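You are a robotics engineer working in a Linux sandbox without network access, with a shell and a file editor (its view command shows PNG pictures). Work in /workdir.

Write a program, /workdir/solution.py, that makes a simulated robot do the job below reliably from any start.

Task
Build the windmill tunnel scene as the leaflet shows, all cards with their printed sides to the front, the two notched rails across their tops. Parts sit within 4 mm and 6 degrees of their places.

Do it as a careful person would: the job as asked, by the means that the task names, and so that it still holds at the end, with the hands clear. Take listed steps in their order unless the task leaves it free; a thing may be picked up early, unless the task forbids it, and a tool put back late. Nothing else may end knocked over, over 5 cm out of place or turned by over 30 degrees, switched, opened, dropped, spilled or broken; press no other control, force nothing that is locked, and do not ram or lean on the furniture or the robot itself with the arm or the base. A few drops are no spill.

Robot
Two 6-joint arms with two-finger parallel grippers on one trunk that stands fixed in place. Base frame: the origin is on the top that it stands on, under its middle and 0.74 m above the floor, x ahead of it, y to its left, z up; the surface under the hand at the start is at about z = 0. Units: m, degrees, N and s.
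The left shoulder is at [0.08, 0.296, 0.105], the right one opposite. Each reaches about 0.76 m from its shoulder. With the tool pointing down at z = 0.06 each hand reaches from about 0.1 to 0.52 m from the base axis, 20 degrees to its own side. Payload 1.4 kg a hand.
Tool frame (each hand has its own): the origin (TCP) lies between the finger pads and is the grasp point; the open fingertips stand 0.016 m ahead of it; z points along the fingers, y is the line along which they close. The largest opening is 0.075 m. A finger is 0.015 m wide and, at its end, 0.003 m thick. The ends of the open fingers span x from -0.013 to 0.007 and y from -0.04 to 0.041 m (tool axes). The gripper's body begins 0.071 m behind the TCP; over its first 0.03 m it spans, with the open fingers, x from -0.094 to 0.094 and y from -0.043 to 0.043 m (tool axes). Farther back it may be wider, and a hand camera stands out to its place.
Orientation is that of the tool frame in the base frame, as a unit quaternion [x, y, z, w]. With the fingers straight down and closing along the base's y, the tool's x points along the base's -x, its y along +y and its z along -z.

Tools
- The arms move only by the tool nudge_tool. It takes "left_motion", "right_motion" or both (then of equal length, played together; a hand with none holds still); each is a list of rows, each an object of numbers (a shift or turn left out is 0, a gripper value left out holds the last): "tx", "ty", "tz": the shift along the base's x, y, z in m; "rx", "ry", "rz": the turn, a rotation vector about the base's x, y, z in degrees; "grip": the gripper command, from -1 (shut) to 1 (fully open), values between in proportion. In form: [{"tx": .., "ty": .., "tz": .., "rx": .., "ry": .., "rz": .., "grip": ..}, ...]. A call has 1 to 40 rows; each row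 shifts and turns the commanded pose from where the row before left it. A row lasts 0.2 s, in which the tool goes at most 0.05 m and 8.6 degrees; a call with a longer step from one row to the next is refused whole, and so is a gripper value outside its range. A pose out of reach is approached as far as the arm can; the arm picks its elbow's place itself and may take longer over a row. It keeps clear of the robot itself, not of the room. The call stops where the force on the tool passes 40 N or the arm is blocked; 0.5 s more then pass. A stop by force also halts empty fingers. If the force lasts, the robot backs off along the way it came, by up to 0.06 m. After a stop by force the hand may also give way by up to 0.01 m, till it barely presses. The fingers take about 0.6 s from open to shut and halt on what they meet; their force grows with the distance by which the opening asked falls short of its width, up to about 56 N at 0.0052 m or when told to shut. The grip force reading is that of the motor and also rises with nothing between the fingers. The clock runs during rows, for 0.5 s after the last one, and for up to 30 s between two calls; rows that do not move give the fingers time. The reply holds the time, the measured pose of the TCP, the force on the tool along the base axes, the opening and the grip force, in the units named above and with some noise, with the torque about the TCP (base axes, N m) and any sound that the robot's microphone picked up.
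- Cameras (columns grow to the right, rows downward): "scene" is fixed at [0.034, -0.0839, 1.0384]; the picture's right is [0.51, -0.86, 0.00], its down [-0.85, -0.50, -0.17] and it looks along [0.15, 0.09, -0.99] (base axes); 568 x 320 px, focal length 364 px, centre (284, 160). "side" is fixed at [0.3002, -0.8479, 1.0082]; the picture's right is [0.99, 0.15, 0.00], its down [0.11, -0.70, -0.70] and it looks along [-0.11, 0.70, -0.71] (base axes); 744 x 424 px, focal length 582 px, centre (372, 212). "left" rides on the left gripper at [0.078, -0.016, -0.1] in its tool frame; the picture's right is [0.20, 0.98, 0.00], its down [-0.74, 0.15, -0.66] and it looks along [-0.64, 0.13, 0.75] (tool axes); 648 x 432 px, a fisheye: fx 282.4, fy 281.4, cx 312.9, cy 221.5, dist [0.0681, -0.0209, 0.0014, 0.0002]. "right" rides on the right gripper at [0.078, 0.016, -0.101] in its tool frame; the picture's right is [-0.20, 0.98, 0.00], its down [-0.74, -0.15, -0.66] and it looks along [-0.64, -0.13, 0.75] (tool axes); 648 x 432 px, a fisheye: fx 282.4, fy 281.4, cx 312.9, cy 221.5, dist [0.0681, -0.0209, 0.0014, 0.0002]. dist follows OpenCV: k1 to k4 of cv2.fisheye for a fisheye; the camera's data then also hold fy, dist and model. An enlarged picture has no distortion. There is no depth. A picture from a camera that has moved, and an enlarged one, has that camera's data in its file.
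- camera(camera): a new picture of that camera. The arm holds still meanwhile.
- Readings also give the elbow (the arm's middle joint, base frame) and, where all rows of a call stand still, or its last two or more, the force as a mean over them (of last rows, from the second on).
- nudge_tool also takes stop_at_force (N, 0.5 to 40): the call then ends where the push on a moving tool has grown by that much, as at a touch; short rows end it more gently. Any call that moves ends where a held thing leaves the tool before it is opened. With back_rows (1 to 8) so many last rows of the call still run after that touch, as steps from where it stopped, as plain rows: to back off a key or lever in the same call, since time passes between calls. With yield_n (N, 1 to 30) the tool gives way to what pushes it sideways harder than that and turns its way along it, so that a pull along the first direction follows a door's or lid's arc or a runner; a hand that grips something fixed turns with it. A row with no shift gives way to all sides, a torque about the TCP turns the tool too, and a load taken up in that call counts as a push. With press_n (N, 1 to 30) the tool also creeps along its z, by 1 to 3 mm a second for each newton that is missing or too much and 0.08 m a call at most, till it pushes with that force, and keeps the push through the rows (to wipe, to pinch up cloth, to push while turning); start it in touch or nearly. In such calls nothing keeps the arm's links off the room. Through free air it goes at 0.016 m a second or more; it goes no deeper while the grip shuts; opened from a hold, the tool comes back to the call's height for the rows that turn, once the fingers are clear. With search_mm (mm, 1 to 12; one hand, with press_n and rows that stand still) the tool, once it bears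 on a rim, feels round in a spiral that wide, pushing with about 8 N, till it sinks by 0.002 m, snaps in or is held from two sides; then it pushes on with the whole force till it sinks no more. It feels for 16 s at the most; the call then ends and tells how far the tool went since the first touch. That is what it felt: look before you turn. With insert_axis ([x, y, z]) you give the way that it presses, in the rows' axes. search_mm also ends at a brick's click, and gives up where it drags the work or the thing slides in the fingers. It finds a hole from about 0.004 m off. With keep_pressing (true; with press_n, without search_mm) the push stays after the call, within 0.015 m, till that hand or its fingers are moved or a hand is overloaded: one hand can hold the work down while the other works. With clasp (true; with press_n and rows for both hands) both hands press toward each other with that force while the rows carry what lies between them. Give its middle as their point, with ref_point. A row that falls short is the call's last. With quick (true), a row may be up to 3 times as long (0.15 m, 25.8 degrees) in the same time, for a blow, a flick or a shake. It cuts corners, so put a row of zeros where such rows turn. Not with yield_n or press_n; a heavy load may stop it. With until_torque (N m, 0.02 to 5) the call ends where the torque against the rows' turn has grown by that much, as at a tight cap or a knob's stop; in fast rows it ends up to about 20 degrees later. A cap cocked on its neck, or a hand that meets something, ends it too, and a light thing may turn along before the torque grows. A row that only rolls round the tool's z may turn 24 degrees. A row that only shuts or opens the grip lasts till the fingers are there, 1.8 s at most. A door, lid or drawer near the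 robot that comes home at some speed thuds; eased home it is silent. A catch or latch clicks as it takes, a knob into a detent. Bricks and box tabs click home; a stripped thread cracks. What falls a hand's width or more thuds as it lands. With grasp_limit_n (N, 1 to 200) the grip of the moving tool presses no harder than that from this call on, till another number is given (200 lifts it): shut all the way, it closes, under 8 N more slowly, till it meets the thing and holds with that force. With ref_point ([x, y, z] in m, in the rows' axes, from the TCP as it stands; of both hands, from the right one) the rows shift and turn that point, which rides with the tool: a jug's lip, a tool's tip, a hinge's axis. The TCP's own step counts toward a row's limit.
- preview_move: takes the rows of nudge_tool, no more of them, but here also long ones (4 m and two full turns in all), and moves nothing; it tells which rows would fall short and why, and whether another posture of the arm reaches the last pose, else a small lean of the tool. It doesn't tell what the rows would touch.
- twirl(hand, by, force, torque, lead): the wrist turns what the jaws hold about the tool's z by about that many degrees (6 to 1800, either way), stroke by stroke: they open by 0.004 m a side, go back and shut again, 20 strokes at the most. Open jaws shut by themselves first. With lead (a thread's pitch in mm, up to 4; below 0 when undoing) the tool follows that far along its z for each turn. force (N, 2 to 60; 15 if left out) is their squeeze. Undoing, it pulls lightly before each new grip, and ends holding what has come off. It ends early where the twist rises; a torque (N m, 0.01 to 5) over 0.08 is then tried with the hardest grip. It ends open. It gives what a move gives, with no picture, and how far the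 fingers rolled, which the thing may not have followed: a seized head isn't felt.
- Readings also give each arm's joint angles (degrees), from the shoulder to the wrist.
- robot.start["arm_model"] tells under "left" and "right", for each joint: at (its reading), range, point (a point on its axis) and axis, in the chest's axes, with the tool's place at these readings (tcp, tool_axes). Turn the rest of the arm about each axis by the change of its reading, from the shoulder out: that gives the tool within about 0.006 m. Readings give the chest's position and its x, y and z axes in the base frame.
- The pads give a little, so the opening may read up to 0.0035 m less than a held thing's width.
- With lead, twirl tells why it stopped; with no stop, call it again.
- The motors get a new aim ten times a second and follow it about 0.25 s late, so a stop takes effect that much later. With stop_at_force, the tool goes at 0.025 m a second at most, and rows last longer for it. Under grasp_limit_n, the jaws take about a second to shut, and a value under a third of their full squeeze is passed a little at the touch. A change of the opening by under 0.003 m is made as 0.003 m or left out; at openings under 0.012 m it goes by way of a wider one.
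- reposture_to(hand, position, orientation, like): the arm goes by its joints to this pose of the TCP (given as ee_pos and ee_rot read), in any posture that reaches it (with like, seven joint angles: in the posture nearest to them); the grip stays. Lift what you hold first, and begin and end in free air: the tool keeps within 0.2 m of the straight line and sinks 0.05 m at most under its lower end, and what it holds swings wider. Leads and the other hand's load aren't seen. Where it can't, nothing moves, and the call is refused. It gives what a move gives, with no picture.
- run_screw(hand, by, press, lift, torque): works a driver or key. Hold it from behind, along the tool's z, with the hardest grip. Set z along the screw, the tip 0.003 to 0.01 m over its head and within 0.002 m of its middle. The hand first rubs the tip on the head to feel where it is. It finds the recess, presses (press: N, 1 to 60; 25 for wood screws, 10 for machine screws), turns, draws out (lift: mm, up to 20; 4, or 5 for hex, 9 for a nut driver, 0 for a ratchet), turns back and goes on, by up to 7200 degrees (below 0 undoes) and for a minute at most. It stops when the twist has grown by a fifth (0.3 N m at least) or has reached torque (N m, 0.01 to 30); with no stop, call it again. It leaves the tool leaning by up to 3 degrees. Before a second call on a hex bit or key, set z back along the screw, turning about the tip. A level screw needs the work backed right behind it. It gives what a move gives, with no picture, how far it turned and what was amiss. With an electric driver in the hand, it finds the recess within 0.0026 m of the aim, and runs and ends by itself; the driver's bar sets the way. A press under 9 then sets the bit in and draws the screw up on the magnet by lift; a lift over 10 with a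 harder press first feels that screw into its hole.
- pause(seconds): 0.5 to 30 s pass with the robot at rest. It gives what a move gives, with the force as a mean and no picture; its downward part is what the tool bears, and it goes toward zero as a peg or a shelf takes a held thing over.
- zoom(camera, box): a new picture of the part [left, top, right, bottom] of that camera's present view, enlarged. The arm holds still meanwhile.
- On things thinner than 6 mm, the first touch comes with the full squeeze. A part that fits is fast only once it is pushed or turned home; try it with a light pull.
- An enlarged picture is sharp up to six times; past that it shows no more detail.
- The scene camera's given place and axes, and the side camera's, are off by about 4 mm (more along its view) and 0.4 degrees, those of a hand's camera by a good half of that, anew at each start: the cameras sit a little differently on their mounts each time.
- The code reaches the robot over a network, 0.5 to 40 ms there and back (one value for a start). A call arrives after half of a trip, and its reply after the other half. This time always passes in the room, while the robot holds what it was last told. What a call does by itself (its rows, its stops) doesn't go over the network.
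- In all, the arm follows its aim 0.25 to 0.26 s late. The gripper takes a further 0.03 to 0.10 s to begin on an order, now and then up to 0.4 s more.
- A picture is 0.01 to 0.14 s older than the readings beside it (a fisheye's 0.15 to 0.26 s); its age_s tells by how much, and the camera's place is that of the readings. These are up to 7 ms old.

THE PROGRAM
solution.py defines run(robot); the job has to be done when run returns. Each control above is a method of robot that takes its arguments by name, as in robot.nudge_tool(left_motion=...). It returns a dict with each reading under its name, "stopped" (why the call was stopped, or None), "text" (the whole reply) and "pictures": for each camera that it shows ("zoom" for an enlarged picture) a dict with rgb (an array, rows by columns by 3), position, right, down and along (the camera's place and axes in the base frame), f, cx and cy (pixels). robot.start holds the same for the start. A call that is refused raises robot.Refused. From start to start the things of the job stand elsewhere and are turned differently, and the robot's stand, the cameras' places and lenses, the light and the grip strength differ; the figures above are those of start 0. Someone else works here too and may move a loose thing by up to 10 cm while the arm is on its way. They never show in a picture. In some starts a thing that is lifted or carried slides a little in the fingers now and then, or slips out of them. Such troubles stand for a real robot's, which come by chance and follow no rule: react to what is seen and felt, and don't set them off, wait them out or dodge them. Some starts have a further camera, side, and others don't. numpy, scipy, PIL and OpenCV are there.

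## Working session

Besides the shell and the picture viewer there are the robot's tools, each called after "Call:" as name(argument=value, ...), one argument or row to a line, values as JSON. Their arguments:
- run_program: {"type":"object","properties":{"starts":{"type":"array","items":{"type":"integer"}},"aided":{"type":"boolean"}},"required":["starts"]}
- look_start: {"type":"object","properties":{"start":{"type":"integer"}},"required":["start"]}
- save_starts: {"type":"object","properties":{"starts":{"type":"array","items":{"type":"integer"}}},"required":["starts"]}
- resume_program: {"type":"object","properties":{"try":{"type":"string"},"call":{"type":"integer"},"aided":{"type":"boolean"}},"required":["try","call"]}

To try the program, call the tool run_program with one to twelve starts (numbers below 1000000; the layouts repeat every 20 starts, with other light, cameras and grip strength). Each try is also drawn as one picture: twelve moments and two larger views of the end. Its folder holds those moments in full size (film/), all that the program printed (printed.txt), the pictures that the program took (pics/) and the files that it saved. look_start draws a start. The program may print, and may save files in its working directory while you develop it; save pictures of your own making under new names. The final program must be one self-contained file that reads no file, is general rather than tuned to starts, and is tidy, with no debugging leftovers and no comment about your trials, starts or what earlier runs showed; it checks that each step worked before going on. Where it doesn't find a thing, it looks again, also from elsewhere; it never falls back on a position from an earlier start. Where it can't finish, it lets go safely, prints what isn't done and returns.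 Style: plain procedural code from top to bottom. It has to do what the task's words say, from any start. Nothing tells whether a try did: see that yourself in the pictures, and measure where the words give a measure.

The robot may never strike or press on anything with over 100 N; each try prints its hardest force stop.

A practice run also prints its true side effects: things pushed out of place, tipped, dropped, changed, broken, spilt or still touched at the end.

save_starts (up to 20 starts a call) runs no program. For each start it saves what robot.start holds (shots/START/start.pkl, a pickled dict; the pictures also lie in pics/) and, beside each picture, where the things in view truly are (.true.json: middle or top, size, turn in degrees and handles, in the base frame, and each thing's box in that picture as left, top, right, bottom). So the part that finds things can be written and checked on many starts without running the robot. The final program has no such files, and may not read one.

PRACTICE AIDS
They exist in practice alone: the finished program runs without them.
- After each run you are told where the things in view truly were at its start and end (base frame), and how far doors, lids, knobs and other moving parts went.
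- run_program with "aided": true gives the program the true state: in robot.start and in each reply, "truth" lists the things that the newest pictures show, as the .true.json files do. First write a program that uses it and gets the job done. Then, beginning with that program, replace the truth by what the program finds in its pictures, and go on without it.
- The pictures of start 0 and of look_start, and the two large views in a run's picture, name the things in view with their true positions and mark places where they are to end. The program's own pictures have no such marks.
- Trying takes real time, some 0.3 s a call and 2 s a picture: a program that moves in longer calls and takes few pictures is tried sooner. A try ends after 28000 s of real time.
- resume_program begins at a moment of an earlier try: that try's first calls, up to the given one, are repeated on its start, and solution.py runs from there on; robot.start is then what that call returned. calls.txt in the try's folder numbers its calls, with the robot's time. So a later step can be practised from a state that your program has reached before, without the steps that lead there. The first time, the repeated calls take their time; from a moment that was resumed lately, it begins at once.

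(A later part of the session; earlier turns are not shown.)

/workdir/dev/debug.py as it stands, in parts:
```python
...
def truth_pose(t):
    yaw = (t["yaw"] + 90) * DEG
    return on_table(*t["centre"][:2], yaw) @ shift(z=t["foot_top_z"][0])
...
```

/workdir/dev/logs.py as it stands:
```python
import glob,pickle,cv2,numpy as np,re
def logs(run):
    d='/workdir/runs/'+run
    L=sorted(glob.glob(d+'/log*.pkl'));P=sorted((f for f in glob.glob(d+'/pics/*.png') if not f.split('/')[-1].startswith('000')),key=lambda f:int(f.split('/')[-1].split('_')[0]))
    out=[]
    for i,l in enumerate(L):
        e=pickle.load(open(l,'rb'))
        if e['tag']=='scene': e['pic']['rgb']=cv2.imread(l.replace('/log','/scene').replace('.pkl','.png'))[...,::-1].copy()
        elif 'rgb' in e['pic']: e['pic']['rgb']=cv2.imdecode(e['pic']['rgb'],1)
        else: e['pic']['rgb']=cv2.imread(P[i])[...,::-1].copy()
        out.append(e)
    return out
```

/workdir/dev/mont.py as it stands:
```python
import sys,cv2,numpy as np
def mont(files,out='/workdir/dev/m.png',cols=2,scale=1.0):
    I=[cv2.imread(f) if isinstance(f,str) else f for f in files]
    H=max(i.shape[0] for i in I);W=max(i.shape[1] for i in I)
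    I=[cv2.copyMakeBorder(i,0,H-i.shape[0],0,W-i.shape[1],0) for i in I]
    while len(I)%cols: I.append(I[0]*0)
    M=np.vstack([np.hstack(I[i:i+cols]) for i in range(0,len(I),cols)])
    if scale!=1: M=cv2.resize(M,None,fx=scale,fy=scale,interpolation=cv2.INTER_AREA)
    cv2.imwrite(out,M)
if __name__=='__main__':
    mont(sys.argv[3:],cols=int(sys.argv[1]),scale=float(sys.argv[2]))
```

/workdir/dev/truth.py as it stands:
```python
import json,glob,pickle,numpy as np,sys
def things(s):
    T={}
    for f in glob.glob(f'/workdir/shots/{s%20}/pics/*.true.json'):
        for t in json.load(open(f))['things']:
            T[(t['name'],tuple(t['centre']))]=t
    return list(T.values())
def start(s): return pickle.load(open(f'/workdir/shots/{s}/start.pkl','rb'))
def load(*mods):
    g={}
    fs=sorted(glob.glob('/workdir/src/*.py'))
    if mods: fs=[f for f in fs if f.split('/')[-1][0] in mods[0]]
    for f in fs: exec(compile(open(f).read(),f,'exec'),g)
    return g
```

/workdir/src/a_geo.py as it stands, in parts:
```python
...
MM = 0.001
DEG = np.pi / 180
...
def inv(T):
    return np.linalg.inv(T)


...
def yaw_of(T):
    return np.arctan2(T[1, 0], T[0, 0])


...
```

Call:
run_program(
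  starts=[21,22,24,25],
  aided=true,
)

```text
start 21: the program ran to its end; ended at 717 s after 670 calls; force stops 0; side effects: none; picture: runs/016_start21/film.png
truly, at the start (base frame, m): slotted base middle [0.325, 0.128, 0.012], turned -94.0 degrees; cream arch card middle [0.416, 0.345, 0.063], turned -107.0 degrees; pink tulip card middle [0.395, -0.088, 0.063], turned -101.0 degrees; yellow fence card middle [0.347, 0.366, 0.063], turned -107.0 degrees; green tree card middle [0.43, -0.095, 0.063], turned -101.0 degrees; red windmill card middle [0.359, -0.081, 0.063], turned -101.0 degrees; blue sky card middle [0.381, 0.356, 0.063], turned -107.0 degrees; white title card middle [0.322, -0.074, 0.023], turned -101.0 degrees; battery tea light middle [0.086, 0.083, 0.018], turned -95.0 degrees; notched top rail middle [0.165, 0.32, 0.012], turned -16.0 degrees; notched top rail middle [0.262, 0.303, 0.012], turned 172.0 degrees; letter t block middle [0.39, -0.367, 0.012], turned -90.0 degrees; spacing stick middle [0.31, -0.295, 0.007], turned 0.0 degrees; spacing stick middle [0.31, -0.24, 0.007], turned 0.0 degrees; letter d block middle [0.315, -0.367, 0.012], turned -90.0 degrees; letter a block middle [0.39, -0.435, 0.012], turned -90.0 degrees
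truly, at the end (base frame, m): slotted base middle [0.325, 0.128, 0.012], turned -94.0 degrees; cream arch card middle [0.259, 0.132, 0.066], turned -94.0 degrees; pink tulip card middle [0.281, 0.131, 0.066], turned -94.0 degrees; yellow fence card middle [0.303, 0.129, 0.066], turned -94.0 degrees; green tree card middle [0.325, 0.128, 0.066], turned -94.0 degrees; red windmill card middle [0.347, 0.126, 0.066], turned -94.0 degrees; blue sky card middle [0.369, 0.125, 0.066], turned -94.0 degrees; white title card middle [0.23, 0.133, 0.026], turned -94.0 degrees; battery tea light middle [0.406, 0.123, 0.033], turned 7.0 degrees; notched top rail middle [0.317, 0.173, 0.121], turned -94.0 degrees; notched top rail middle [0.311, 0.083, 0.121], turned -94.0 degrees; red clamp bar middle [0.188, -0.58, 0.005], turned -90.0 degrees; letter e block middle [0.24, -0.435, 0.012], turned -90.0 degrees; thumb nut middle [0.177, -0.43, 0.006], turned 90.0 degrees; type chase middle [0.325, -0.58, 0.013], turned -90.0 degrees; leaf block middle [0.315, -0.435, 0.012], turned -90.0 degrees

start 22: the program ran to its end; ended at 733 s after 648 calls; force stops 0; side effects: none; picture: runs/016_start22/film.png
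truly, at the start (base frame, m): slotted base middle [0.382, 0.072, 0.012], turned -89.0 degrees; cream arch card middle [0.422, 0.277, 0.063], turned -87.0 degrees; pink tulip card middle [0.363, -0.132, 0.063], turned -103.0 degrees; yellow fence card middle [0.35, 0.273, 0.063], turned -87.0 degrees; green tree card middle [0.398, -0.14, 0.063], turned -103.0 degrees; red windmill card middle [0.328, -0.124, 0.063], turned -103.0 degrees; blue sky card middle [0.386, 0.275, 0.063], turned -87.0 degrees; white title card middle [0.291, -0.116, 0.023], turned -103.0 degrees; battery tea light middle [0.176, -0.065, 0.018], turned -136.0 degrees; notched top rail middle [0.194, 0.3, 0.012], turned 32.0 degrees; notched top rail middle [0.288, 0.28, 0.012], turned 178.0 degrees; card rack middle [0.388, 0.275, 0.01], turned -87.0 degrees; spacing stick middle [0.36, -0.29, 0.007], turned 0.0 degrees; spacing stick middle [0.36, -0.345, 0.007], turned 0.0 degrees; letter d block middle [0.365, -0.417, 0.012], turned -90.0 degrees; letter t block middle [0.44, -0.417, 0.012], turned -90.0 degrees
truly, at the end (base frame, m): slotted base middle [0.382, 0.072, 0.012], turned -89.0 degrees; cream arch card middle [0.316, 0.071, 0.066], turned -89.0 degrees; pink tulip card middle [0.338, 0.071, 0.066], turned -89.0 degrees; yellow fence card middle [0.36, 0.071, 0.066], turned -89.0 degrees; green tree card middle [0.382, 0.072, 0.066], turned -89.0 degrees; red windmill card middle [0.404, 0.072, 0.066], turned -89.0 degrees; blue sky card middle [0.426, 0.072, 0.066], turned -89.0 degrees; white title card middle [0.287, 0.071, 0.026], turned -89.0 degrees; battery tea light middle [0.464, 0.074, 0.033], turned -108.0 degrees; notched top rail middle [0.37, 0.116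, 0.121], turned 91.0 degrees; notched top rail middle [0.372, 0.026, 0.121], turned -89.0 degrees; red clamp bar middle [0.238, -0.63, 0.005], turned -90.0 degrees; thumb nut middle [0.227, -0.48, 0.006], turned 90.0 degrees; letter e block middle [0.29, -0.485, 0.012], turned -90.0 degrees; brad tin middle [0.305, 0.655, 0.008], turned -80.0 degrees; letter n block middle [0.29, -0.417, 0.012], turned -90.0 degrees

start 24: the program ran to its end; ended at 726 s after 627 calls; force stops 0; side effects: none; picture: runs/016_start24/film.png
truly, at the start (base frame, m): slotted base middle [0.321, 0.136, 0.012], turned -83.0 degrees; cream arch card middle [0.434, 0.36, 0.063], turned -93.0 degrees; pink tulip card middle [0.361, -0.087, 0.063], turned -86.0 degrees; yellow fence card middle [0.363, 0.364, 0.063], turned -93.0 degrees; green tree card middle [0.397, -0.084, 0.063], turned -86.0 degrees; red windmill card middle [0.325, -0.09, 0.063], turned -86.0 degrees; blue sky card middle [0.399, 0.362, 0.063], turned -93.0 degrees; white title card middle [0.288, -0.092, 0.023], turned -86.0 degrees; battery tea light middle [0.133, 0.023, 0.018], turned 49.0 degrees; notched top rail middle [0.145, 0.288, 0.012], turned -17.0 degrees; notched top rail middle [0.24, 0.323, 0.012], turned 35.0 degrees; spacing stick middle [0.36, -0.295, 0.007], turned 0.0 degrees; spacing stick middle [0.36, -0.24, 0.007], turned 0.0 degrees; letter d block middle [0.365, -0.367, 0.012], turned -90.0 degrees; letter t block middle [0.44, -0.367, 0.012], turned -90.0 degrees; letter n block middle [0.29, -0.367, 0.012], turned -90.0 degrees
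truly, at the end (base frame, m): slotted base middle [0.321, 0.136, 0.012], turned -83.0 degrees; cream arch card middle [0.255, 0.127, 0.066], turned -83.0 degrees; pink tulip card middle [0.277, 0.13, 0.066], turned -83.0 degrees; yellow fence card middle [0.299, 0.133, 0.066], turned -83.0 degrees; green tree card middle [0.321, 0.136, 0.066], turned -83.0 degrees; red windmill card middle [0.343, 0.139, 0.066], turned -83.0 degrees; blue sky card middle [0.364, 0.141, 0.066], turned -83.0 degrees; white title card middle [0.227, 0.124, 0.026], turned -83.0 degrees; battery tea light middle [0.401, 0.146, 0.033], turned -2.0 degrees; notched top rail middle [0.316, 0.09, 0.121], turned 97.0 degrees; notched top rail middle [0.304, 0.179, 0.121], turned 97.0 degrees; red clamp bar middle [0.238, -0.58, 0.005], turned -90.0 degrees; thumb nut middle [0.227, -0.43, 0.006], turned 90.0 degrees; letter e block middle [0.29, -0.435, 0.012], turned -90.0 degrees; brad tin middle [0.305, 0.705, 0.008], turned -80.0 degrees; type chase middle [0.375, -0.58, 0.013], turned -90.0 degrees

start 25: the program ran to its end; ended at 726 s after 645 calls; force stops 0; side effects: none; picture: runs/016_start25/film.png
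truly, at the start (base frame, m): slotted base middle [0.31, 0.044, 0.012], turned -80.0 degrees; cream arch card middle [0.42, 0.244, 0.063], turned -91.0 degrees; pink tulip card middle [0.335, -0.151, 0.063], turned -84.0 degrees; yellow fence card middle [0.344, 0.245, 0.063], turned -91.0 degrees; green tree card middle [0.371, -0.148, 0.063], turned -84.0 degrees; red windmill card middle [0.299, -0.155, 0.063], turned -84.0 degrees; blue sky card middle [0.38, 0.244, 0.063], turned -91.0 degrees; white title card middle [0.262, -0.158, 0.023], turned -84.0 degrees; battery tea light middle [0.102, -0.01, 0.018], turned -165.0 degrees; notched top rail middle [0.185, 0.259, 0.012], turned 7.0 degrees; notched top rail middle [0.236, 0.221, 0.012], turned -5.0 degrees; card rack middle [0.382, 0.244, 0.01], turned -91.0 degrees; spacing stick middle [0.31, -0.34, 0.007], turned 0.0 degrees; spacing stick middle [0.31, -0.395, 0.007], turned 0.0 degrees; card rack middle [0.316, -0.153, 0.01], turned -84.0 degrees; letter t block middle [0.39, -0.467, 0.012], turned -90.0 degrees
truly, at the end (base frame, m): slotted base middle [0.31, 0.044, 0.012], turned -80.0 degrees; cream arch card middle [0.245, 0.033, 0.066], turned -80.0 degrees; pink tulip card middle [0.266, 0.037, 0.066], turned -80.0 degrees; yellow fence card middle [0.288, 0.041, 0.066], turned -80.0 degrees; green tree card middle [0.31, 0.044, 0.066], turned -80.0 degrees; red windmill card middle [0.331, 0.048, 0.066], turned -80.0 degrees; blue sky card middle [0.353, 0.052, 0.066], turned -80.0 degrees; white title card middle [0.216, 0.029, 0.026], turned -80.0 degrees; battery tea light middle [0.39, 0.059, 0.033], turned 38.0 degrees; notched top rail middle [0.306, -0.002, 0.121], turned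 -81.0 degrees; notched top rail middle [0.291, 0.087, 0.121], turned 100.0 degrees; thumb nut middle [0.177, -0.53, 0.006], turned 90.0 degrees; letter e block middle [0.24, -0.535, 0.012], turned -90.0 degrees; letter n block middle [0.24, -0.467, 0.012], turned -90.0 degrees; brad tin middle [0.255, 0.605, 0.008], turned -80.0 degrees; leaf block middle [0.315, -0.535, 0.012], turned -90.0 degrees
Setback: the light isn't where it was
```

```bash
cd /workdir && cat > dev/sum.py <<'EOF'
import sys,glob,re
for d in sorted(glob.glob('/workdir/runs/%s_*'%sys.argv[1])):
    t=open(d+'/notes.txt').read().split('\n');print('--',d.split('/')[-1],'looks',sum(' look ' in l for l in t),'presses',sum('  left ' in l for l in t),'takes',sum('took' in l for l in t))
    cur=''
    for l in t:
        if '==' in l:cur=l.split()[2]
        nums=[float(x) for x in re.findall(r'-?\d+\.\d*',l.split(']',1)[-1])]
        if re.search('SETBACK|TROUBLE|MOVED|FALLEN|slid|cut short',l) or 'watched' in l and max(map(abs,nums))>2.6 or '  left ' in l and nums[0]>2.5 or ' over ' in l and max(nums[2],nums[5])>2.5 or ' set ' in l and nums[0]<.55 or 'misfit' in l and nums[0]>5:print('  ',cur,l[:170])
EOF
python3 dev/sum.py 016
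```

```text
-- 016_start21 looks 24 presses 12 takes 10
   green [38]   watched [[-0.5, 0.5, -2.9], [-0.8, 0.5, -2.7]]
   pink [52]   watched [[-0.5, 0.3, 2.1], [-0.8, 0.3, 3.1]]
   rail [66]   left 6.8
   rail [69]   left 7.9
   rail [79]   watched [[1.5, -0.1, -2.5], [1.5, -0.1, -3.8]]
-- 016_start22 looks 22 presses 10 takes 10
   blue [23]   slid 0.53 -> 0.78
   pink [54]   watched [[0.1, 0.9, 1.5], [-0.3, 0.9, 2.7]]
-- 016_start24 looks 21 presses 10 takes 10
   light [18]   left 3.6
-- 016_start25 looks 23 presses 10 takes 10
   light [15] SETBACK the light isn't where it was
   light [17] MOVED light [ 40. -43.   0.] -5.999999999999983 0
```

Call:
run_program(
  starts=[27,37,30,33,26,28,29,31],
  aided=true,
)

```text
start 27: the program ran to its end; ended at 1122 s after 988 calls; force stops 0; side effects: none; picture: runs/017_start27/film.png
truly, at the start (base frame, m): slotted base middle [0.331, 0.051, 0.012], turned 83.0 degrees; cream arch card middle [0.423, 0.245, 0.063], turned -94.0 degrees; pink tulip card middle [0.369, -0.177, 0.063], turned -112.0 degrees; yellow fence card middle [0.348, 0.25, 0.063], turned -94.0 degrees; green tree card middle [0.403, -0.19, 0.063], turned -112.0 degrees; red windmill card middle [0.336, -0.163, 0.063], turned -112.0 degrees; blue sky card middle [0.382, 0.247, 0.063], turned -94.0 degrees; white title card middle [0.301, -0.149, 0.023], turned -112.0 degrees; battery tea light middle [0.154, 0.115, 0.018], turned 16.0 degrees; notched top rail middle [0.195, 0.232, 0.012], turned -13.0 degrees; notched top rail middle [0.28, 0.223, 0.012], turned 16.0 degrees; card rack middle [0.384, 0.247, 0.01], turned -94.0 degrees; spacing stick middle [0.31, -0.34, 0.007], turned 0.0 degrees; spacing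 stick middle [0.31, -0.395, 0.007], turned 0.0 degrees; card rack middle [0.351, -0.169, 0.01], turned -112.0 degrees; letter t block middle [0.39, -0.467, 0.012], turned -90.0 degrees
truly, at the end (base frame, m): slotted base middle [0.331, 0.051, 0.012], turned 83.0 degrees; cream arch card middle [0.397, 0.043, 0.066], turned 83.0 degrees; pink tulip card middle [0.375, 0.045, 0.066], turned 83.0 degrees; yellow fence card middle [0.353, 0.048, 0.066], turned 83.0 degrees; green tree card middle [0.332, 0.05, 0.066], turned 83.0 degrees; red windmill card middle [0.31, 0.054, 0.066], turned 83.0 degrees; blue sky card middle [0.288, 0.056, 0.066], turned 83.0 degrees; white title card middle [0.426, 0.04, 0.026], turned 83.0 degrees; battery tea light middle [0.251, 0.061, 0.033], turned -75.0 degrees; notched top rail middle [0.348, 0.094, 0.121], turned 83.0 degrees; notched top rail middle [0.337, 0.005, 0.121], turned 83.0 degrees; thumb nut middle [0.177, -0.53, 0.006], turned 90.0 degrees; letter e block middle [0.24, -0.535, 0.012], turned -90.0 degrees; brad tin middle [0.255, 0.605, 0.008], turned -80.0 degrees; letter n block middle [0.24, -0.467, 0.012], turned -90.0 degrees; red clamp bar middle [0.188, -0.68, 0.005], turned -90.0 degrees
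truly, parts that move: teal mailer right inner wall turns from 90 (shut) to 0 (open) degrees: -0 at the start, -0 to -0 on the way, -0 at the end

start 37: the program ran to its end; ended at 974 s after 839 calls; force stops 0; side effects: none; picture: runs/017_start37/film.png
truly, at the start (base frame, m): slotted base middle [0.405, 0.097, 0.012], turned 94.0 degrees; cream arch card middle [0.492, 0.288, 0.063], turned -97.0 degrees; pink tulip card middle [0.384, -0.095, 0.063], turned -61.0 degrees; yellow fence card middle [0.42, 0.296, 0.063], turned -97.0 degrees; green tree card middle [0.415, -0.078, 0.063], turned -61.0 degrees; red windmill card middle [0.353, -0.113, 0.063], turned -61.0 degrees; blue sky card middle [0.456, 0.292, 0.063], turned -97.0 degrees; white title card middle [0.32, -0.131, 0.023], turned -61.0 degrees; battery tea light middle [0.171, 0.101, 0.018], turned 24.0 degrees; notched top rail middle [0.239, 0.213, 0.012], turned -20.0 degrees; notched top rail middle [0.352, 0.287, 0.012], turned -18.0 degrees; spacing stick middle [0.36, -0.29, 0.007], turned 0.0 degrees; spacing stick middle [0.36, -0.345, 0.007], turned 0.0 degrees; card rack middle [0.458, 0.292, 0.01], turned -97.0 degrees; letter d block middle [0.365, -0.417, 0.012], turned -90.0 degrees; letter t block middle [0.44, -0.417, 0.012], turned -90.0 degrees
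truly, at the end (base frame, m): slotted base middle [0.405, 0.097, 0.012], turned 94.0 degrees; cream arch card middle [0.471, 0.1, 0.066], turned 94.0 degrees; pink tulip card middle [0.449, 0.099, 0.066], turned 94.0 degrees; yellow fence card middle [0.428, 0.098, 0.066], turned 94.0 degrees; green tree card middle [0.406, 0.097, 0.066], turned 94.0 degrees; red windmill card middle [0.384, 0.095, 0.066], turned 94.0 degrees; blue sky card middle [0.362, 0.094, 0.066], turned 94.0 degrees; white title card middle [0.5, 0.103, 0.026], turned 94.0 degrees; battery tea light middle [0.325, 0.092, 0.033], turned -106.0 degrees; notched top rail middle [0.414, 0.142, 0.121], turned 93.0 degrees; notched top rail middle [0.419, 0.052, 0.121], turned 93.0 degrees; thumb nut middle [0.227, -0.48, 0.006], turned 90.0 degrees; red clamp bar middle [0.238, -0.63, 0.005], turned -90.0 degrees; letter e block middle [0.29, -0.485, 0.012], turned -90.0 degrees; brad tin middle [0.305, 0.655, 0.008], turned -80.0 degrees; letter n block middle [0.29, -0.417, 0.012], turned -90.0 degrees

start 30: the program ran to its end; ended at 762 s after 681 calls; force stops 0; side effects: none; picture: runs/017_start30/film.png
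truly, at the start (base frame, m): slotted base middle [0.389, 0.079, 0.012], turned -87.0 degrees; cream arch card middle [0.483, 0.263, 0.063], turned -89.0 degrees; pink tulip card middle [0.374, -0.117, 0.063], turned -72.0 degrees; yellow fence card middle [0.412, 0.262, 0.063], turned -89.0 degrees; green tree card middle [0.408, -0.105, 0.063], turned -72.0 degrees; red windmill card middle [0.34, -0.128, 0.063], turned -72.0 degrees; blue sky card middle [0.448, 0.263, 0.063], turned -89.0 degrees; white title card middle [0.304, -0.139, 0.023], turned -72.0 degrees; battery tea light middle [0.143, 0.001, 0.018], turned -44.0 degrees; notched top rail middle [0.227, 0.219, 0.012], turned -9.0 degrees; notched top rail middle [0.333, 0.256, 0.012], turned 22.0 degrees; spacing stick middle [0.36, -0.29, 0.007], turned 0.0 degrees; spacing stick middle [0.36, -0.345, 0.007], turned 0.0 degrees; card rack middle [0.449, 0.263, 0.01], turned -89.0 degrees; letter d block middle [0.365, -0.417, 0.012], turned -90.0 degrees; letter t block middle [0.44, -0.417, 0.012], turned -90.0 degrees
truly, at the end (base frame, m): slotted base middle [0.389, 0.079, 0.012], turned -87.0 degrees; cream arch card middle [0.323, 0.076, 0.066], turned -87.0 degrees; pink tulip card middle [0.345, 0.077, 0.066], turned -87.0 degrees; yellow fence card middle [0.367, 0.078, 0.066], turned -87.0 degrees; green tree card middle [0.389, 0.079, 0.066], turned -87.0 degrees; red windmill card middle [0.411, 0.08, 0.066], turned -87.0 degrees; blue sky card middle [0.433, 0.082, 0.066], turned -87.0 degrees; white title card middle [0.294, 0.074, 0.026], turned -87.0 degrees; battery tea light middle [0.47, 0.084, 0.033], turned 153.0 degrees; notched top rail middle [0.376, 0.123, 0.121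], turned 93.0 degrees; notched top rail middle [0.38, 0.033, 0.121], turned 93.0 degrees; red clamp bar middle [0.238, -0.63, 0.005], turned -90.0 degrees; letter e block middle [0.29, -0.485, 0.012], turned -90.0 degrees; brad tin middle [0.305, 0.655, 0.008], turned -80.0 degrees; letter n block middle [0.29, -0.417, 0.012], turned -90.0 degrees; fern stamp middle [0.305, 0.74, 0.009], turned -96.0 degrees

start 33: the program ran to its end; ended at 231 s after 214 calls; force stops 0; side effects: none; picture: runs/017_start33/film.png
truly, at the start (base frame, m): slotted base middle [0.375, 0.1, 0.012], turned -84.0 degrees; cream arch card middle [0.474, 0.314, 0.063], turned -89.0 degrees; pink tulip card middle [0.446, -0.128, 0.063], turned -108.0 degrees; yellow fence card middle [0.402, 0.313, 0.063], turned -89.0 degrees; green tree card middle [0.48, -0.14, 0.063], turned -108.0 degrees; red windmill card middle [0.412, -0.117, 0.063], turned -108.0 degrees; blue sky card middle [0.438, 0.313, 0.063], turned -89.0 degrees; white title card middle [0.376, -0.105, 0.023], turned -108.0 degrees; battery tea light middle [0.146, 0.068, 0.018], turned -102.0 degrees; notched top rail middle [0.187, 0.29, 0.012], turned -36.0 degrees; notched top rail middle [0.295, 0.295, 0.012], turned -5.0 degrees; spacing stick middle [0.36, -0.29, 0.007], turned 0.0 degrees; spacing stick middle [0.36, -0.345, 0.007], turned 0.0 degrees; letter d block middle [0.365, -0.417, 0.012], turned -90.0 degrees; letter t block middle [0.44, -0.417, 0.012], turned -90.0 degrees; card rack middle [0.439, 0.313, 0.01], turned -89.0 degrees
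truly, at the end (base frame, m): slotted base middle [0.375, 0.101, 0.012], turned -84.0 degrees; cream arch card middle [0.474, 0.314, 0.063], turned -89.0 degrees; pink tulip card middle [0.446, -0.128, 0.063], turned -108.0 degrees; yellow fence card middle [0.402, 0.313, 0.063], turned -89.0 degrees; green tree card middle [0.48, -0.14, 0.063], turned -108.0 degrees; red windmill card middle [0.412, -0.117, 0.063], turned -108.0 degrees; blue sky card middle [0.438, 0.313, 0.063], turned -89.0 degrees; white title card middle [0.376, -0.105, 0.023], turned -108.0 degrees; battery tea light middle [0.456, 0.11, 0.033], turned -140.0 degrees; notched top rail middle [0.187, 0.29, 0.012], turned -36.0 degrees; notched top rail middle [0.295, 0.295, 0.012], turned -5.0 degrees; thumb nut middle [0.227, -0.48, 0.006], turned 90.0 degrees; red clamp bar middle [0.238, -0.63, 0.005], turned -90.0 degrees; letter e block middle [0.29, -0.485, 0.012], turned -90.0 degrees; brad tin middle [0.305, 0.655, 0.008], turned -80.0 degrees; letter n block middle [0.29, -0.417, 0.012], turned -90.0 degrees
Setback: the rack 1 isn't where it was
Setback: the rack 1 isn't where it was
Setback: the rack 1 isn't where it was
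Setback: the rack 1 isn't where it was
Setback: the rack 1 isn't where it was
Setback: the rack 1 isn't where it was
Setback: the rack 1 isn't where it was
Setback: the rack 1 isn't where it was
TROUBLE the blue couldn't be brought to its place

start 26: the program ran to its end; ended at 729 s after 674 calls; force stops 0; side effects: none; picture: runs/017_start26/film.png
truly, at the start (base frame, m): slotted base middle [0.281, 0.136, 0.012], turned -90.0 degrees; cream arch card middle [0.38, 0.351, 0.063], turned -80.0 degrees; pink tulip card middle [0.319, -0.073, 0.063], turned -117.0 degrees; yellow fence card middle [0.309, 0.339, 0.063], turned -80.0 degrees; green tree card middle [0.351, -0.089, 0.063], turned -117.0 degrees; red windmill card middle [0.287, -0.057, 0.063], turned -117.0 degrees; blue sky card middle [0.345, 0.345, 0.063], turned -80.0 degrees; white title card middle [0.253, -0.04, 0.023], turned -117.0 degrees; battery tea light middle [0.09, 0.066, 0.018], turned -139.0 degrees; notched top rail middle [0.169, 0.305, 0.012], turned 9.0 degrees; notched top rail middle [0.228, 0.317, 0.012], turned 3.0 degrees; letter t block middle [0.39, -0.367, 0.012], turned -90.0 degrees; card rack middle [0.346, 0.345, 0.01], turned -80.0 degrees; spacing stick middle [0.31, -0.295, 0.007], turned 0.0 degrees; spacing stick middle [0.31, -0.24, 0.007], turned 0.0 degrees; letter d block middle [0.315, -0.367, 0.012], turned -90.0 degrees
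truly, at the end (base frame, m): slotted base middle [0.281, 0.136, 0.012], turned -90.0 degrees; cream arch card middle [0.215, 0.136, 0.066], turned -90.0 degrees; pink tulip card middle [0.237, 0.136, 0.066], turned -90.0 degrees; yellow fence card middle [0.259, 0.136, 0.066], turned -90.0 degrees; green tree card middle [0.281, 0.136, 0.066], turned -90.0 degrees; red windmill card middle [0.303, 0.136, 0.066], turned -90.0 degrees; blue sky card middle [0.325, 0.136, 0.066], turned -90.0 degrees; white title card middle [0.186, 0.136, 0.026], turned -90.0 degrees; battery tea light middle [0.362, 0.136, 0.033], turned 129.0 degrees; notched top rail middle [0.27, 0.091, 0.121], turned -90.0 degrees; notched top rail middle [0.27, 0.181, 0.121], turned 90.0 degrees; red clamp bar middle [0.188, -0.58, 0.005], turned -90.0 degrees; thumb nut middle [0.177, -0.43, 0.006], turned 90.0 degrees; letter e block middle [0.24, -0.435, 0.012], turned -90.0 degrees; type chase middle [0.325, -0.58, 0.013], turned -90.0 degrees; leaf block middle [0.315, -0.435, 0.012], turned -90.0 degrees

start 28: the program ran to its end; ended at 735 s after 637 calls; force stops 0; side effects: none; picture: runs/017_start28/film.png
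truly, at the start (base frame, m): slotted base middle [0.375, 0.133, 0.012], turned -82.0 degrees; cream arch card middle [0.434, 0.342, 0.063], turned -87.0 degrees; pink tulip card middle [0.361, -0.093, 0.063], turned -95.0 degrees; yellow fence card middle [0.362, 0.339, 0.063], turned -87.0 degrees; green tree card middle [0.397, -0.096, 0.063], turned -95.0 degrees; red windmill card middle [0.325, -0.09, 0.063], turned -95.0 degrees; blue sky card middle [0.398, 0.341, 0.063], turned -87.0 degrees; white title card middle [0.288, -0.087, 0.023], turned -95.0 degrees; battery tea light middle [0.164, 0.092, 0.018], turned 151.0 degrees; notched top rail middle [0.211, 0.276, 0.012], turned 7.0 degrees; notched top rail middle [0.294, 0.319, 0.012], turned 13.0 degrees; spacing stick middle [0.36, -0.295, 0.007], turned 0.0 degrees; spacing stick middle [0.36, -0.24, 0.007], turned 0.0 degrees; letter d block middle [0.365, -0.367, 0.012], turned -90.0 degrees; letter t block middle [0.44, -0.367, 0.012], turned -90.0 degrees; card rack middle [0.4, 0.341, 0.01], turned -87.0 degrees
truly, at the end (base frame, m): slotted base middle [0.375, 0.133, 0.012], turned -82.0 degrees; cream arch card middle [0.31, 0.123, 0.066], turned -81.0 degrees; pink tulip card middle [0.331, 0.126, 0.066], turned -82.0 degrees; yellow fence card middle [0.353, 0.129, 0.066], turned -82.0 degrees; green tree card middle [0.375, 0.133, 0.066], turned -81.0 degrees; red windmill card middle [0.397, 0.136, 0.066], turned -82.0 degrees; blue sky card middle [0.418, 0.139, 0.066], turned -82.0 degrees; white title card middle [0.281, 0.119, 0.026], turned -82.0 degrees; battery tea light middle [0.455, 0.145, 0.033], turned 39.0 degrees; notched top rail middle [0.357, 0.176, 0.121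], turned 99.0 degrees; notched top rail middle [0.371, 0.087, 0.121], turned 99.0 degrees; red clamp bar middle [0.238, -0.58, 0.005], turned -90.0 degrees; thumb nut middle [0.227, -0.43, 0.006], turned 90.0 degrees; letter e block middle [0.29, -0.435, 0.012], turned -90.0 degrees; brad tin middle [0.305, 0.705, 0.008], turned -80.0 degrees; type chase middle [0.375, -0.58, 0.013], turned -90.0 degrees

start 29: the program ran to its end; ended at 808 s after 769 calls; force stops 0; side effects: none; picture: runs/017_start29/film.png
truly, at the start (base frame, m): slotted base middle [0.346, 0.104, 0.012], turned -85.0 degrees; cream arch card middle [0.438, 0.314, 0.063], turned -90.0 degrees; pink tulip card middle [0.42, -0.151, 0.063], turned -104.0 degrees; yellow fence card middle [0.366, 0.314, 0.063], turned -90.0 degrees; green tree card middle [0.455, -0.16, 0.063], turned -104.0 degrees; red windmill card middle [0.385, -0.143, 0.063], turned -104.0 degrees; blue sky card middle [0.402, 0.314, 0.063], turned -90.0 degrees; white title card middle [0.349, -0.134, 0.023], turned -104.0 degrees; battery tea light middle [0.275, -0.078, 0.018], turned -104.0 degrees; notched top rail middle [0.18, 0.263, 0.012], turned -26.0 degrees; notched top rail middle [0.263, 0.307, 0.012], turned 2.0 degrees; spacing stick middle [0.36, -0.29, 0.007], turned 0.0 degrees; spacing stick middle [0.36, -0.345, 0.007], turned 0.0 degrees; card rack middle [0.404, 0.314, 0.01], turned -90.0 degrees; letter d block middle [0.365, -0.417, 0.012], turned -90.0 degrees; letter t block middle [0.44, -0.417, 0.012], turned -90.0 degrees
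truly, at the end (base frame, m): slotted base middle [0.346, 0.104, 0.012], turned -85.0 degrees; cream arch card middle [0.279, 0.099, 0.066], turned -85.0 degrees; pink tulip card middle [0.3, 0.1, 0.066], turned -85.0 degrees; yellow fence card middle [0.322, 0.102, 0.066], turned -85.0 degrees; green tree card middle [0.344, 0.104, 0.066], turned -85.0 degrees; red windmill card middle [0.366, 0.106, 0.066], turned -85.0 degrees; blue sky card middle [0.388, 0.107, 0.066], turned -85.0 degrees; white title card middle [0.349, -0.134, 0.023], turned -104.0 degrees; battery tea light middle [0.427, 0.11, 0.033], turned 74.0 degrees; notched top rail middle [0.335, 0.058, 0.121], turned -86.0 degrees; notched top rail middle [0.24, 0.306, 0.006], turned 3.0 degrees; red clamp bar middle [0.238, -0.63, 0.005], turned -90.0 degrees; thumb nut middle [0.227, -0.48, 0.006], turned 90.0 degrees; letter e block middle [0.29, -0.485, 0.012], turned -90.0 degrees; brad tin middle [0.305, 0.655, 0.008], turned -80.0 degrees; letter n block middle [0.29, -0.417, 0.012], turned -90.0 degrees
truly, parts that move: teal mailer right inner wall turns from 90 (shut) to 0 (open) degrees: -0 at the start, -0 to -0 on the way, -0 at the end
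Setback: the rail 1 isn't where it was
Setback: the rail 1 isn't in the hand
Setback: the fingers have missed the rail 2
Setback: the rail 2 isn't where it was
Setback: the rail 2 isn't where it was
Setback: the rail 2 isn't where it was
Setback: the rail 2 isn't where it was
Setback: the rail 2 isn't where it was
Setback: the rail 2 isn't where it was
Setback: the rail 2 isn't where it was
TROUBLE the rail 2 couldn't be brought to its place

start 31: the program ran to its end; ended at 689 s after 660 calls; force stops 0; side effects: none; picture: runs/017_start31/film.png
truly, at the start (base frame, m): slotted base middle [0.339, 0.054, 0.012], turned -93.0 degrees; cream arch card middle [0.405, 0.238, 0.063], turned -97.0 degrees; pink tulip card middle [0.3, -0.197, 0.063], turned -86.0 degrees; yellow fence card middle [0.338, 0.247, 0.063], turned -97.0 degrees; green tree card middle [0.336, -0.194, 0.063], turned -86.0 degrees; red windmill card middle [0.264, -0.199, 0.063], turned -86.0 degrees; blue sky card middle [0.369, 0.243, 0.063], turned -97.0 degrees; white title card middle [0.227, -0.201, 0.023], turned -86.0 degrees; battery tea light middle [0.166, -0.203, 0.018], turned 153.0 degrees; notched top rail middle [0.114, 0.166, 0.012], turned -1.0 degrees; notched top rail middle [0.158, 0.219, 0.012], turned -10.0 degrees; card rack middle [0.371, 0.243, 0.01], turned -97.0 degrees; spacing stick middle [0.31, -0.34, 0.007], turned 0.0 degrees; spacing stick middle [0.31, -0.395, 0.007], turned 0.0 degrees; card rack middle [0.281, -0.198, 0.01], turned -86.0 degrees; letter t block middle [0.39, -0.467, 0.012], turned -90.0 degrees
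truly, at the end (base frame, m): slotted base middle [0.34, 0.054, 0.012], turned -93.0 degrees; cream arch card middle [0.274, 0.057, 0.066], turned -93.0 degrees; pink tulip card middle [0.296, 0.056, 0.066], turned -93.0 degrees; yellow fence card middle [0.318, 0.054, 0.066], turned -93.0 degrees; green tree card middle [0.339, 0.053, 0.066], turned -93.0 degrees; red windmill card middle [0.361, 0.052, 0.066], turned -93.0 degrees; blue sky card middle [0.384, 0.051, 0.066], turned -93.0 degrees; white title card middle [0.227, -0.202, 0.023], turned -86.0 degrees; battery tea light middle [0.42, 0.049, 0.033], turned -150.0 degrees; notched top rail middle [0.114, 0.166, 0.012], turned -1.0 degrees; notched top rail middle [0.158, 0.219, 0.012], turned -10.0 degrees; brad tin middle [0.255, 0.605, 0.008], turned -80.0 degrees; thumb nut middle [0.177, -0.53, 0.006], turned 90.0 degrees; letter e block middle [0.24, -0.535, 0.012], turned -90.0 degrees; letter n block middle [0.24, -0.467, 0.012], turned -90.0 degrees; red clamp bar middle [0.188, -0.68, 0.005], turned -90.0 degrees
Setback: the fingers don't get round the rail 1
Setback: the rail 1 isn't where it was
Setback: the rail 1 isn't where it was
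Setback: the rail 1 isn't where it was
Setback: the rail 1 isn't where it was
Setback: the rail 1 isn't where it was
Setback: the rail 1 isn't where it was
Setback: the rail 1 isn't where it was
TROUBLE the rail 1 couldn't be brought to its place
```

```bash
cd /workdir && python3 dev/sum.py 017 | uniq -f 2 | cut -c1-150; grep -A3 "== blue" runs/017_start33/notes.txt | head -4; grep -A40 "== rail 1" runs/017_start29/notes.txt | head -40| cut -c1-170;  grep -A4 "== rail 1" runs/017_start31/notes.txt | head -8; grep steer runs/017_start31/trace.txt | tail -3 | cut -c1-300
```

```text
-- 017_start26 looks 26 presses 11 takes 10
   rail [69]   left 7.4
-- 017_start27 looks 40 presses 16 takes 15
   blue [24]   watched [[-0.3, 1.5, -3.1], [0.1, 1.5, -2.5]]
   pink [67]   left 12.0
   pink [77]   watched [[-1.5, 3.6, -5.6], [-1.2, 3.5, -1.7]]
   rail [98]   slid 0.28 -> 0.54
   rail [101]   watched [[21.4, 0.0, 0.1], [21.4, -0.1, -1.9]]
   rail [106]   slid 0.32 -> 0.59
-- 017_start28 looks 23 presses 10 takes 10
   green [38]   watched [[-0.3, 4.5, -8.0], [0.7, 4.5, -6.2]]
   rail [72]   slid 0.38 -> 0.59
   rail [75]   watched [[-0.2, -0.1, -2.7], [-0.2, -0.2, 0.5]]
   title [84]   over [[-0.3, 0.9, 6.7], [0.1, 0.8, 7.6]] [ 0.7 -4.5 -0.3]
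-- 017_start29 looks 25 presses 11 takes 9
   light [18]   left 5.1
   light [20]   left 5.3
   blue [29]   watched [[-1.1, 0.1, -2.6], [-0.7, 0.1, -2.7]]
   red [36]   left 13.2
   rail [71] SETBACK the rail 1 isn't where it was
   rail [73] MOVED base [-19.5   6.   -0.8] 0.9016970285378324 0
   rail [76] SETBACK the rail 1 isn't in the hand
   rail [79]   slid 0.36 -> 0.56
   rail [81]   watched [[3.2, 0.3, -1.0], [3.1, 0.6, 2.8]]
   rail [85] SETBACK the fingers have missed the rail 2
   rail [87] MOVED base [-16.7   7.6  -1.3] 1.2073069793517768 0
   rail [87] MOVED rail 2 [-30.5   1.2  -0. ] 1.3129866803595716 90
   rail [88] SETBACK the rail 2 isn't where it was
   rail [108] TROUBLE the rail 2 couldn't be brought to its place
-- 017_start30 looks 26 presses 13 takes 10
   blue [24]   watched [[-0.4, -0.6, -4.3], [-0.2, -0.6, -4.3]]
   blue [24]   left 12.0
   yellow [48]   left 15.6
   rail [72]   left 9.4
   rail [75]   left 3.4
-- 017_start31 looks 19 presses 9 takes 7
   light [18]   left 4.7
   light [20]   left 4.9
   pink [56]   watched [[-0.2, 3.9, -2.4], [-1.0, 3.9, -0.7]]
   rail [68] cut short: None ["left hand out of reach, approached as far as the arm can: row 1 (row 1: the arm would meet the robot's body; short by 0
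   rail [68] cut short: None ["left hand out of reach, approached as far as the arm can: row 1 (row 1: the arm would meet the robot's body; short by 0
   rail [68] cut short: None ["left hand out of reach, approached as far as the arm can: row 1 (row 1: the arm would meet the robot's body; short by 0
   rail [68] SETBACK the fingers don't get round the rail 1
   rail [70] MOVED rail 1 [13.6 -4.1  0.3] -1.9327658835257748 0
   rail [71] SETBACK the rail 1 isn't where it was
   rail [91] TROUBLE the rail 1 couldn't be brought to its place
-- 017_start33 looks 4 presses 2 takes 1
   light [18]   left 4.0
   light [20]   left 2.8
   blue [22] SETBACK the rack 1 isn't where it was
   blue [24] MOVED base [ 17.  -17.9  -0.9] -3.9233975656748123 0
   blue [25] SETBACK the rack 1 isn't where it was
   blue [45] TROUBLE the blue couldn't be brought to its place
-- 017_start37 looks 31 presses 14 takes 13
   rail [81]   left 9.3
   title [108]   over [[-0.1, 0.1, 3.9], [-0.1, 0.1, 3.6]] [-0.2 -2.4 -0. ]
[21] == blue left merit -1.5 0.0 base [44.  0.] [ 0.  -0.1 -1. ] [ 0.  0. 98.]
[22] SETBACK the rack 1 isn't where it was
[24] MOVED base [ 17.  -17.9  -0.9] -3.9233975656748123 0
[24] == blue left merit -1.7 0.0 base [44.  0.] [ 0.  -0.2 -1. ] [ 0.  0. 98.]
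[70] == rail 1 right merit -2.4 0.0 base [-11. -45.] [ 0.5  0.  -0.9] [ 0.   0.  17.5]
[70] == rail 1 right merit -2.5 0.0 base [-11. -45.] [ 0.6  0.  -0.8] [ 0.  0. 18.]
[71] SETBACK the rail 1 isn't where it was
[73] MOVED base [-19.5   6.   -0.8] 0.9016970285378324 0
[73] == rail 1 right merit -2.3 0.0 base [-11. -45.] [ 0.5  0.  -0.9] [ 0.   0.  17.5]
[73] == rail 1 right merit -2.5 0.0 base [-11. -45.] [ 0.6  0.  -0.8] [ 0.  0. 18.]
[75] took rail 1 opening 10.9
[76] SETBACK the rail 1 isn't in the hand
[78]   watch seen 0.90 facing 0.80 [  5.2 -12.6 100.   70.6  46.2 -15. ] True
[79]   slid 0.36 -> 0.56
[79]   look [[-2.6, 3.1, 12.7], [-2.7, 6.6, 8.9]]
[81]   watched [[3.2, 0.3, -1.0], [3.1, 0.6, 2.8]]
[81]   look [[3.6, 0.5, 0.1], [3.6, 0.4, 3.6]]
[82]   look [[-0.8, 0.6, 0.4], [-0.8, 1.1, 0.2]]
[82]   left -0.5
[83]   over [[-1.8, -0.9, -1.0], [-1.8, 0.0, -0.1]] [-0.1 -0.4  0.4]
[84]   set rail 1 match 0.80 [-0.7  0.1  0.3] [-0.  -0.   0.3]
[84] == rail 2 left merit -1.4 0.0 base [-11.  45.] [ 0.3  0.  -1. ] [ 0.   0.  15.8]
[85] took rail 2 opening 0.0
[85] SETBACK the fingers have missed the rail 2
[87] MOVED base [-16.7   7.6  -1.3] 1.2073069793517768 0
[87] MOVED rail 2 [-30.5   1.2  -0. ] 1.3129866803595716 90
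[87] == rail 2 left merit -1.4 0.0 base [-11.  45.] [-0.3  0.  -1. ] [ 0.   0.  15.8]
[88] SETBACK the rail 2 isn't where it was
[90] == rail 2 left merit -1.4 0.0 base [-11.  45.] [-0.3  0.  -1. ] [ 0.   0.  15.8]
[91] SETBACK the rail 2 isn't where it was
[93] == rail 2 left merit -1.4 0.0 base [-11.  45.] [-0.3  0.  -1. ] [ 0.   0.  15.8]
[94] SETBACK the rail 2 isn't where it was
[96] == rail 2 left merit -1.4 0.0 base [-11.  45.] [-0.3  0.  -1. ] [ 0.   0.  15.8]
[97] SETBACK the rail 2 isn't where it was
[99] == rail 2 left merit -1.4 0.0 base [-11.  45.] [-0.3  0.  -1. ] [ 0.   0.  15.8]
[100] SETBACK the rail 2 isn't where it was
[102] == rail 2 left merit -1.4 0.0 base [-11.  45.] [-0.3  0.  -1. ] [ 0.   0.  15.8]
[103] SETBACK the rail 2 isn't where it was
[105] == rail 2 left merit -1.4 0.0 base [-11.  45.] [-0.3  0.  -1. ] [ 0.   0.  15.8]
[106] SETBACK the rail 2 isn't where it was
[108] TROUBLE the rail 2 couldn't be brought to its place
[66] == rail 1 left merit -2.9 0.0 base [-11.  45.] [-0.1  0.  -1. ] [-22.    0.   14.6]
[68] cut short: None ["left hand out of reach, approached as far as the arm can: row 1 (row 1: the arm would meet the robot's body; short by 0.007 m and 2.0 degrees)"]
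[68] cut short: None ["left hand out of reach, approached as far as the arm can: row 1 (row 1: the arm would meet the robot's body; short by 0.005 m and 0.0 degrees)"]
[68] cut short: None ["left hand out of reach, approached as far as the arm can: row 1 (row 1: the arm would meet the robot's body; short by 0.004 m and 0.0 degrees)"]
[68] SETBACK the fingers don't get round the rail 1
--
[70] == rail 1 left merit -2.9 0.0 base [-11.  45.] [-0.1  0.  -1. ] [-22.    0.   14.6]
[71] SETBACK the rail 1 isn't where it was
[68] steer 3 | -3.2,7.7,-16.6 -0.7,5.3,-10.0 -2.5,1.9,-6.0 -2.6,1.2,-1.5
[68] steer 3 | -3.8,1.1,-14.0
[68] steer 4 | -3.7,1.1,-14.0
```

```bash
cd /workdir/dev && cat > t22.py <<'EOF'
from state import *
import sys
for d in sorted(sum((glob.glob('/workdir/runs/%s_*'%a) for a in sys.argv[1:]),[])):
    N=[l for l in open(d+'/notes.txt') if 'misfit' in l]
    fs=sorted(glob.glob(d+'/log*.pkl'));n=int(N[-1][1:].split(']')[0]);e=pickle.load(open(fs[n],'rb'));e1=pickle.load(open(fs[1],'rb'))
    tb=[t for t in e1['truth'] if t['name'].startswith('slotted')][0];D=inv(truth_pose(tb))@e['things']['base']['T']
    print(d[-7:],[' '.join(l.split()[2:5]) for l in N],'base err',D[:2,3]/MM,'%.1f'%(yaw_of(D)/DEG),*[a['error']/DEG for a in e['arms'].values()])
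EOF
python3 t22.py 016 017; python3 mont.py 6 0.36 ../runs/017_start33/fit00[3-9].jpg ../runs/017_start33/fit01[0-4].jpg ../runs/017_start29/fit00[3-9].jpg ../runs/017_start29/fit01[0-4].jpg
```

```text
start21 ['6 misfit 2.8', '6 misfit 2.5'] base err [-10.6  -7.6] -0.4 [ 0.1 -0.4  0.9  1.8 -1.1  2.5] [-1.7  0.3  0.9  4.6 -0.7 -3.6]
start22 ['6 misfit 1.2', '6 misfit 2.1'] base err [7.4 5.9] 1.0 [-0.3 -0.1 -0.2 -0.6  2.2 -0.4] [ 2.   0.1 -0.9 -3.3  1.9 -2.4]
start24 ['6 misfit 2.2', '6 misfit 2.1'] base err [3.1 3.4] 1.6 [-1.8 -0.   0.1  0.6 -1.1  0.6] [ 1.   0.6  0.1 -1.9  1.8  2.5]
start25 ['6 misfit 2.8', '6 misfit 2.8'] base err [-4.3 -1.3] -1.1 [ 0.5  0.2  0.6 -0.2  0.2 -1.2] [-1.1  0.5  0.3  2.3  0.3  0.2]
start26 ['6 misfit 1.8', '6 misfit 2.7'] base err [-2.6 -1.3] -0.8 [ 1.3 -0.3  0.1 -0.2  2.  -2. ] [-0.6  0.5  0.3  0.8 -0.5 -2.7]
start27 ['6 misfit 1.5', '6 misfit 1.7'] base err [ 3.7 -7.5] 1.8 [-1.1  0.   0.4  2.3  1.4 -1.5] [ 1.6 -0.2  0.3 -1.7  0.  -0.5]
start28 ['6 misfit 1.4', '6 misfit 1.8'] base err [-4.7  5.4] 1.5 [-1.  -0.2  0.4  1.7 -0.5 -2.4] [ 1.3  0.3 -0.2  0.1  1.4 -1.5]
start29 ['6 misfit 1.1', '6 misfit 2.2'] base err [19.  -7.6] -1.0 [ 1.  -0.1 -0.5 -4.4  1.3  2.1] [-1.7 -0.1  0.2 -2.  -0.3  2.1]
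start30 ['6 misfit 1.9', '6 misfit 1.9'] base err [14.4  3.7] 0.5 [-1.  -0.2 -0.2 -2.   0.1  1.8] [ 1.1 -0.4  0.3 -4.   1.5  1.2]
start31 ['6 misfit 1.8', '6 misfit 2.3'] base err [-10.1   7. ] 2.0 [-2.   0.1  1.3  3.2 -0.2  0.4] [ 1.   0.3  0.3 -0.  -1.7 -3.2]
start33 ['6 misfit 2.4', '6 misfit 2.4'] base err [-17.5  21.1] 4.0 [-4.7  0.1  2.2  6.  -1.2  0.3] [ 2.9  0.1  0.4 -0.7 -0.4  2. ]
start37 ['6 misfit 1.3', '6 misfit 1.9'] base err [-1.5 -3.5] 0.1 [ 0.4 -0.2 -0.   0.3  2.3 -1.8] [ 0.9  0.5 -0.2 -0.4  2.4  3.9]
```

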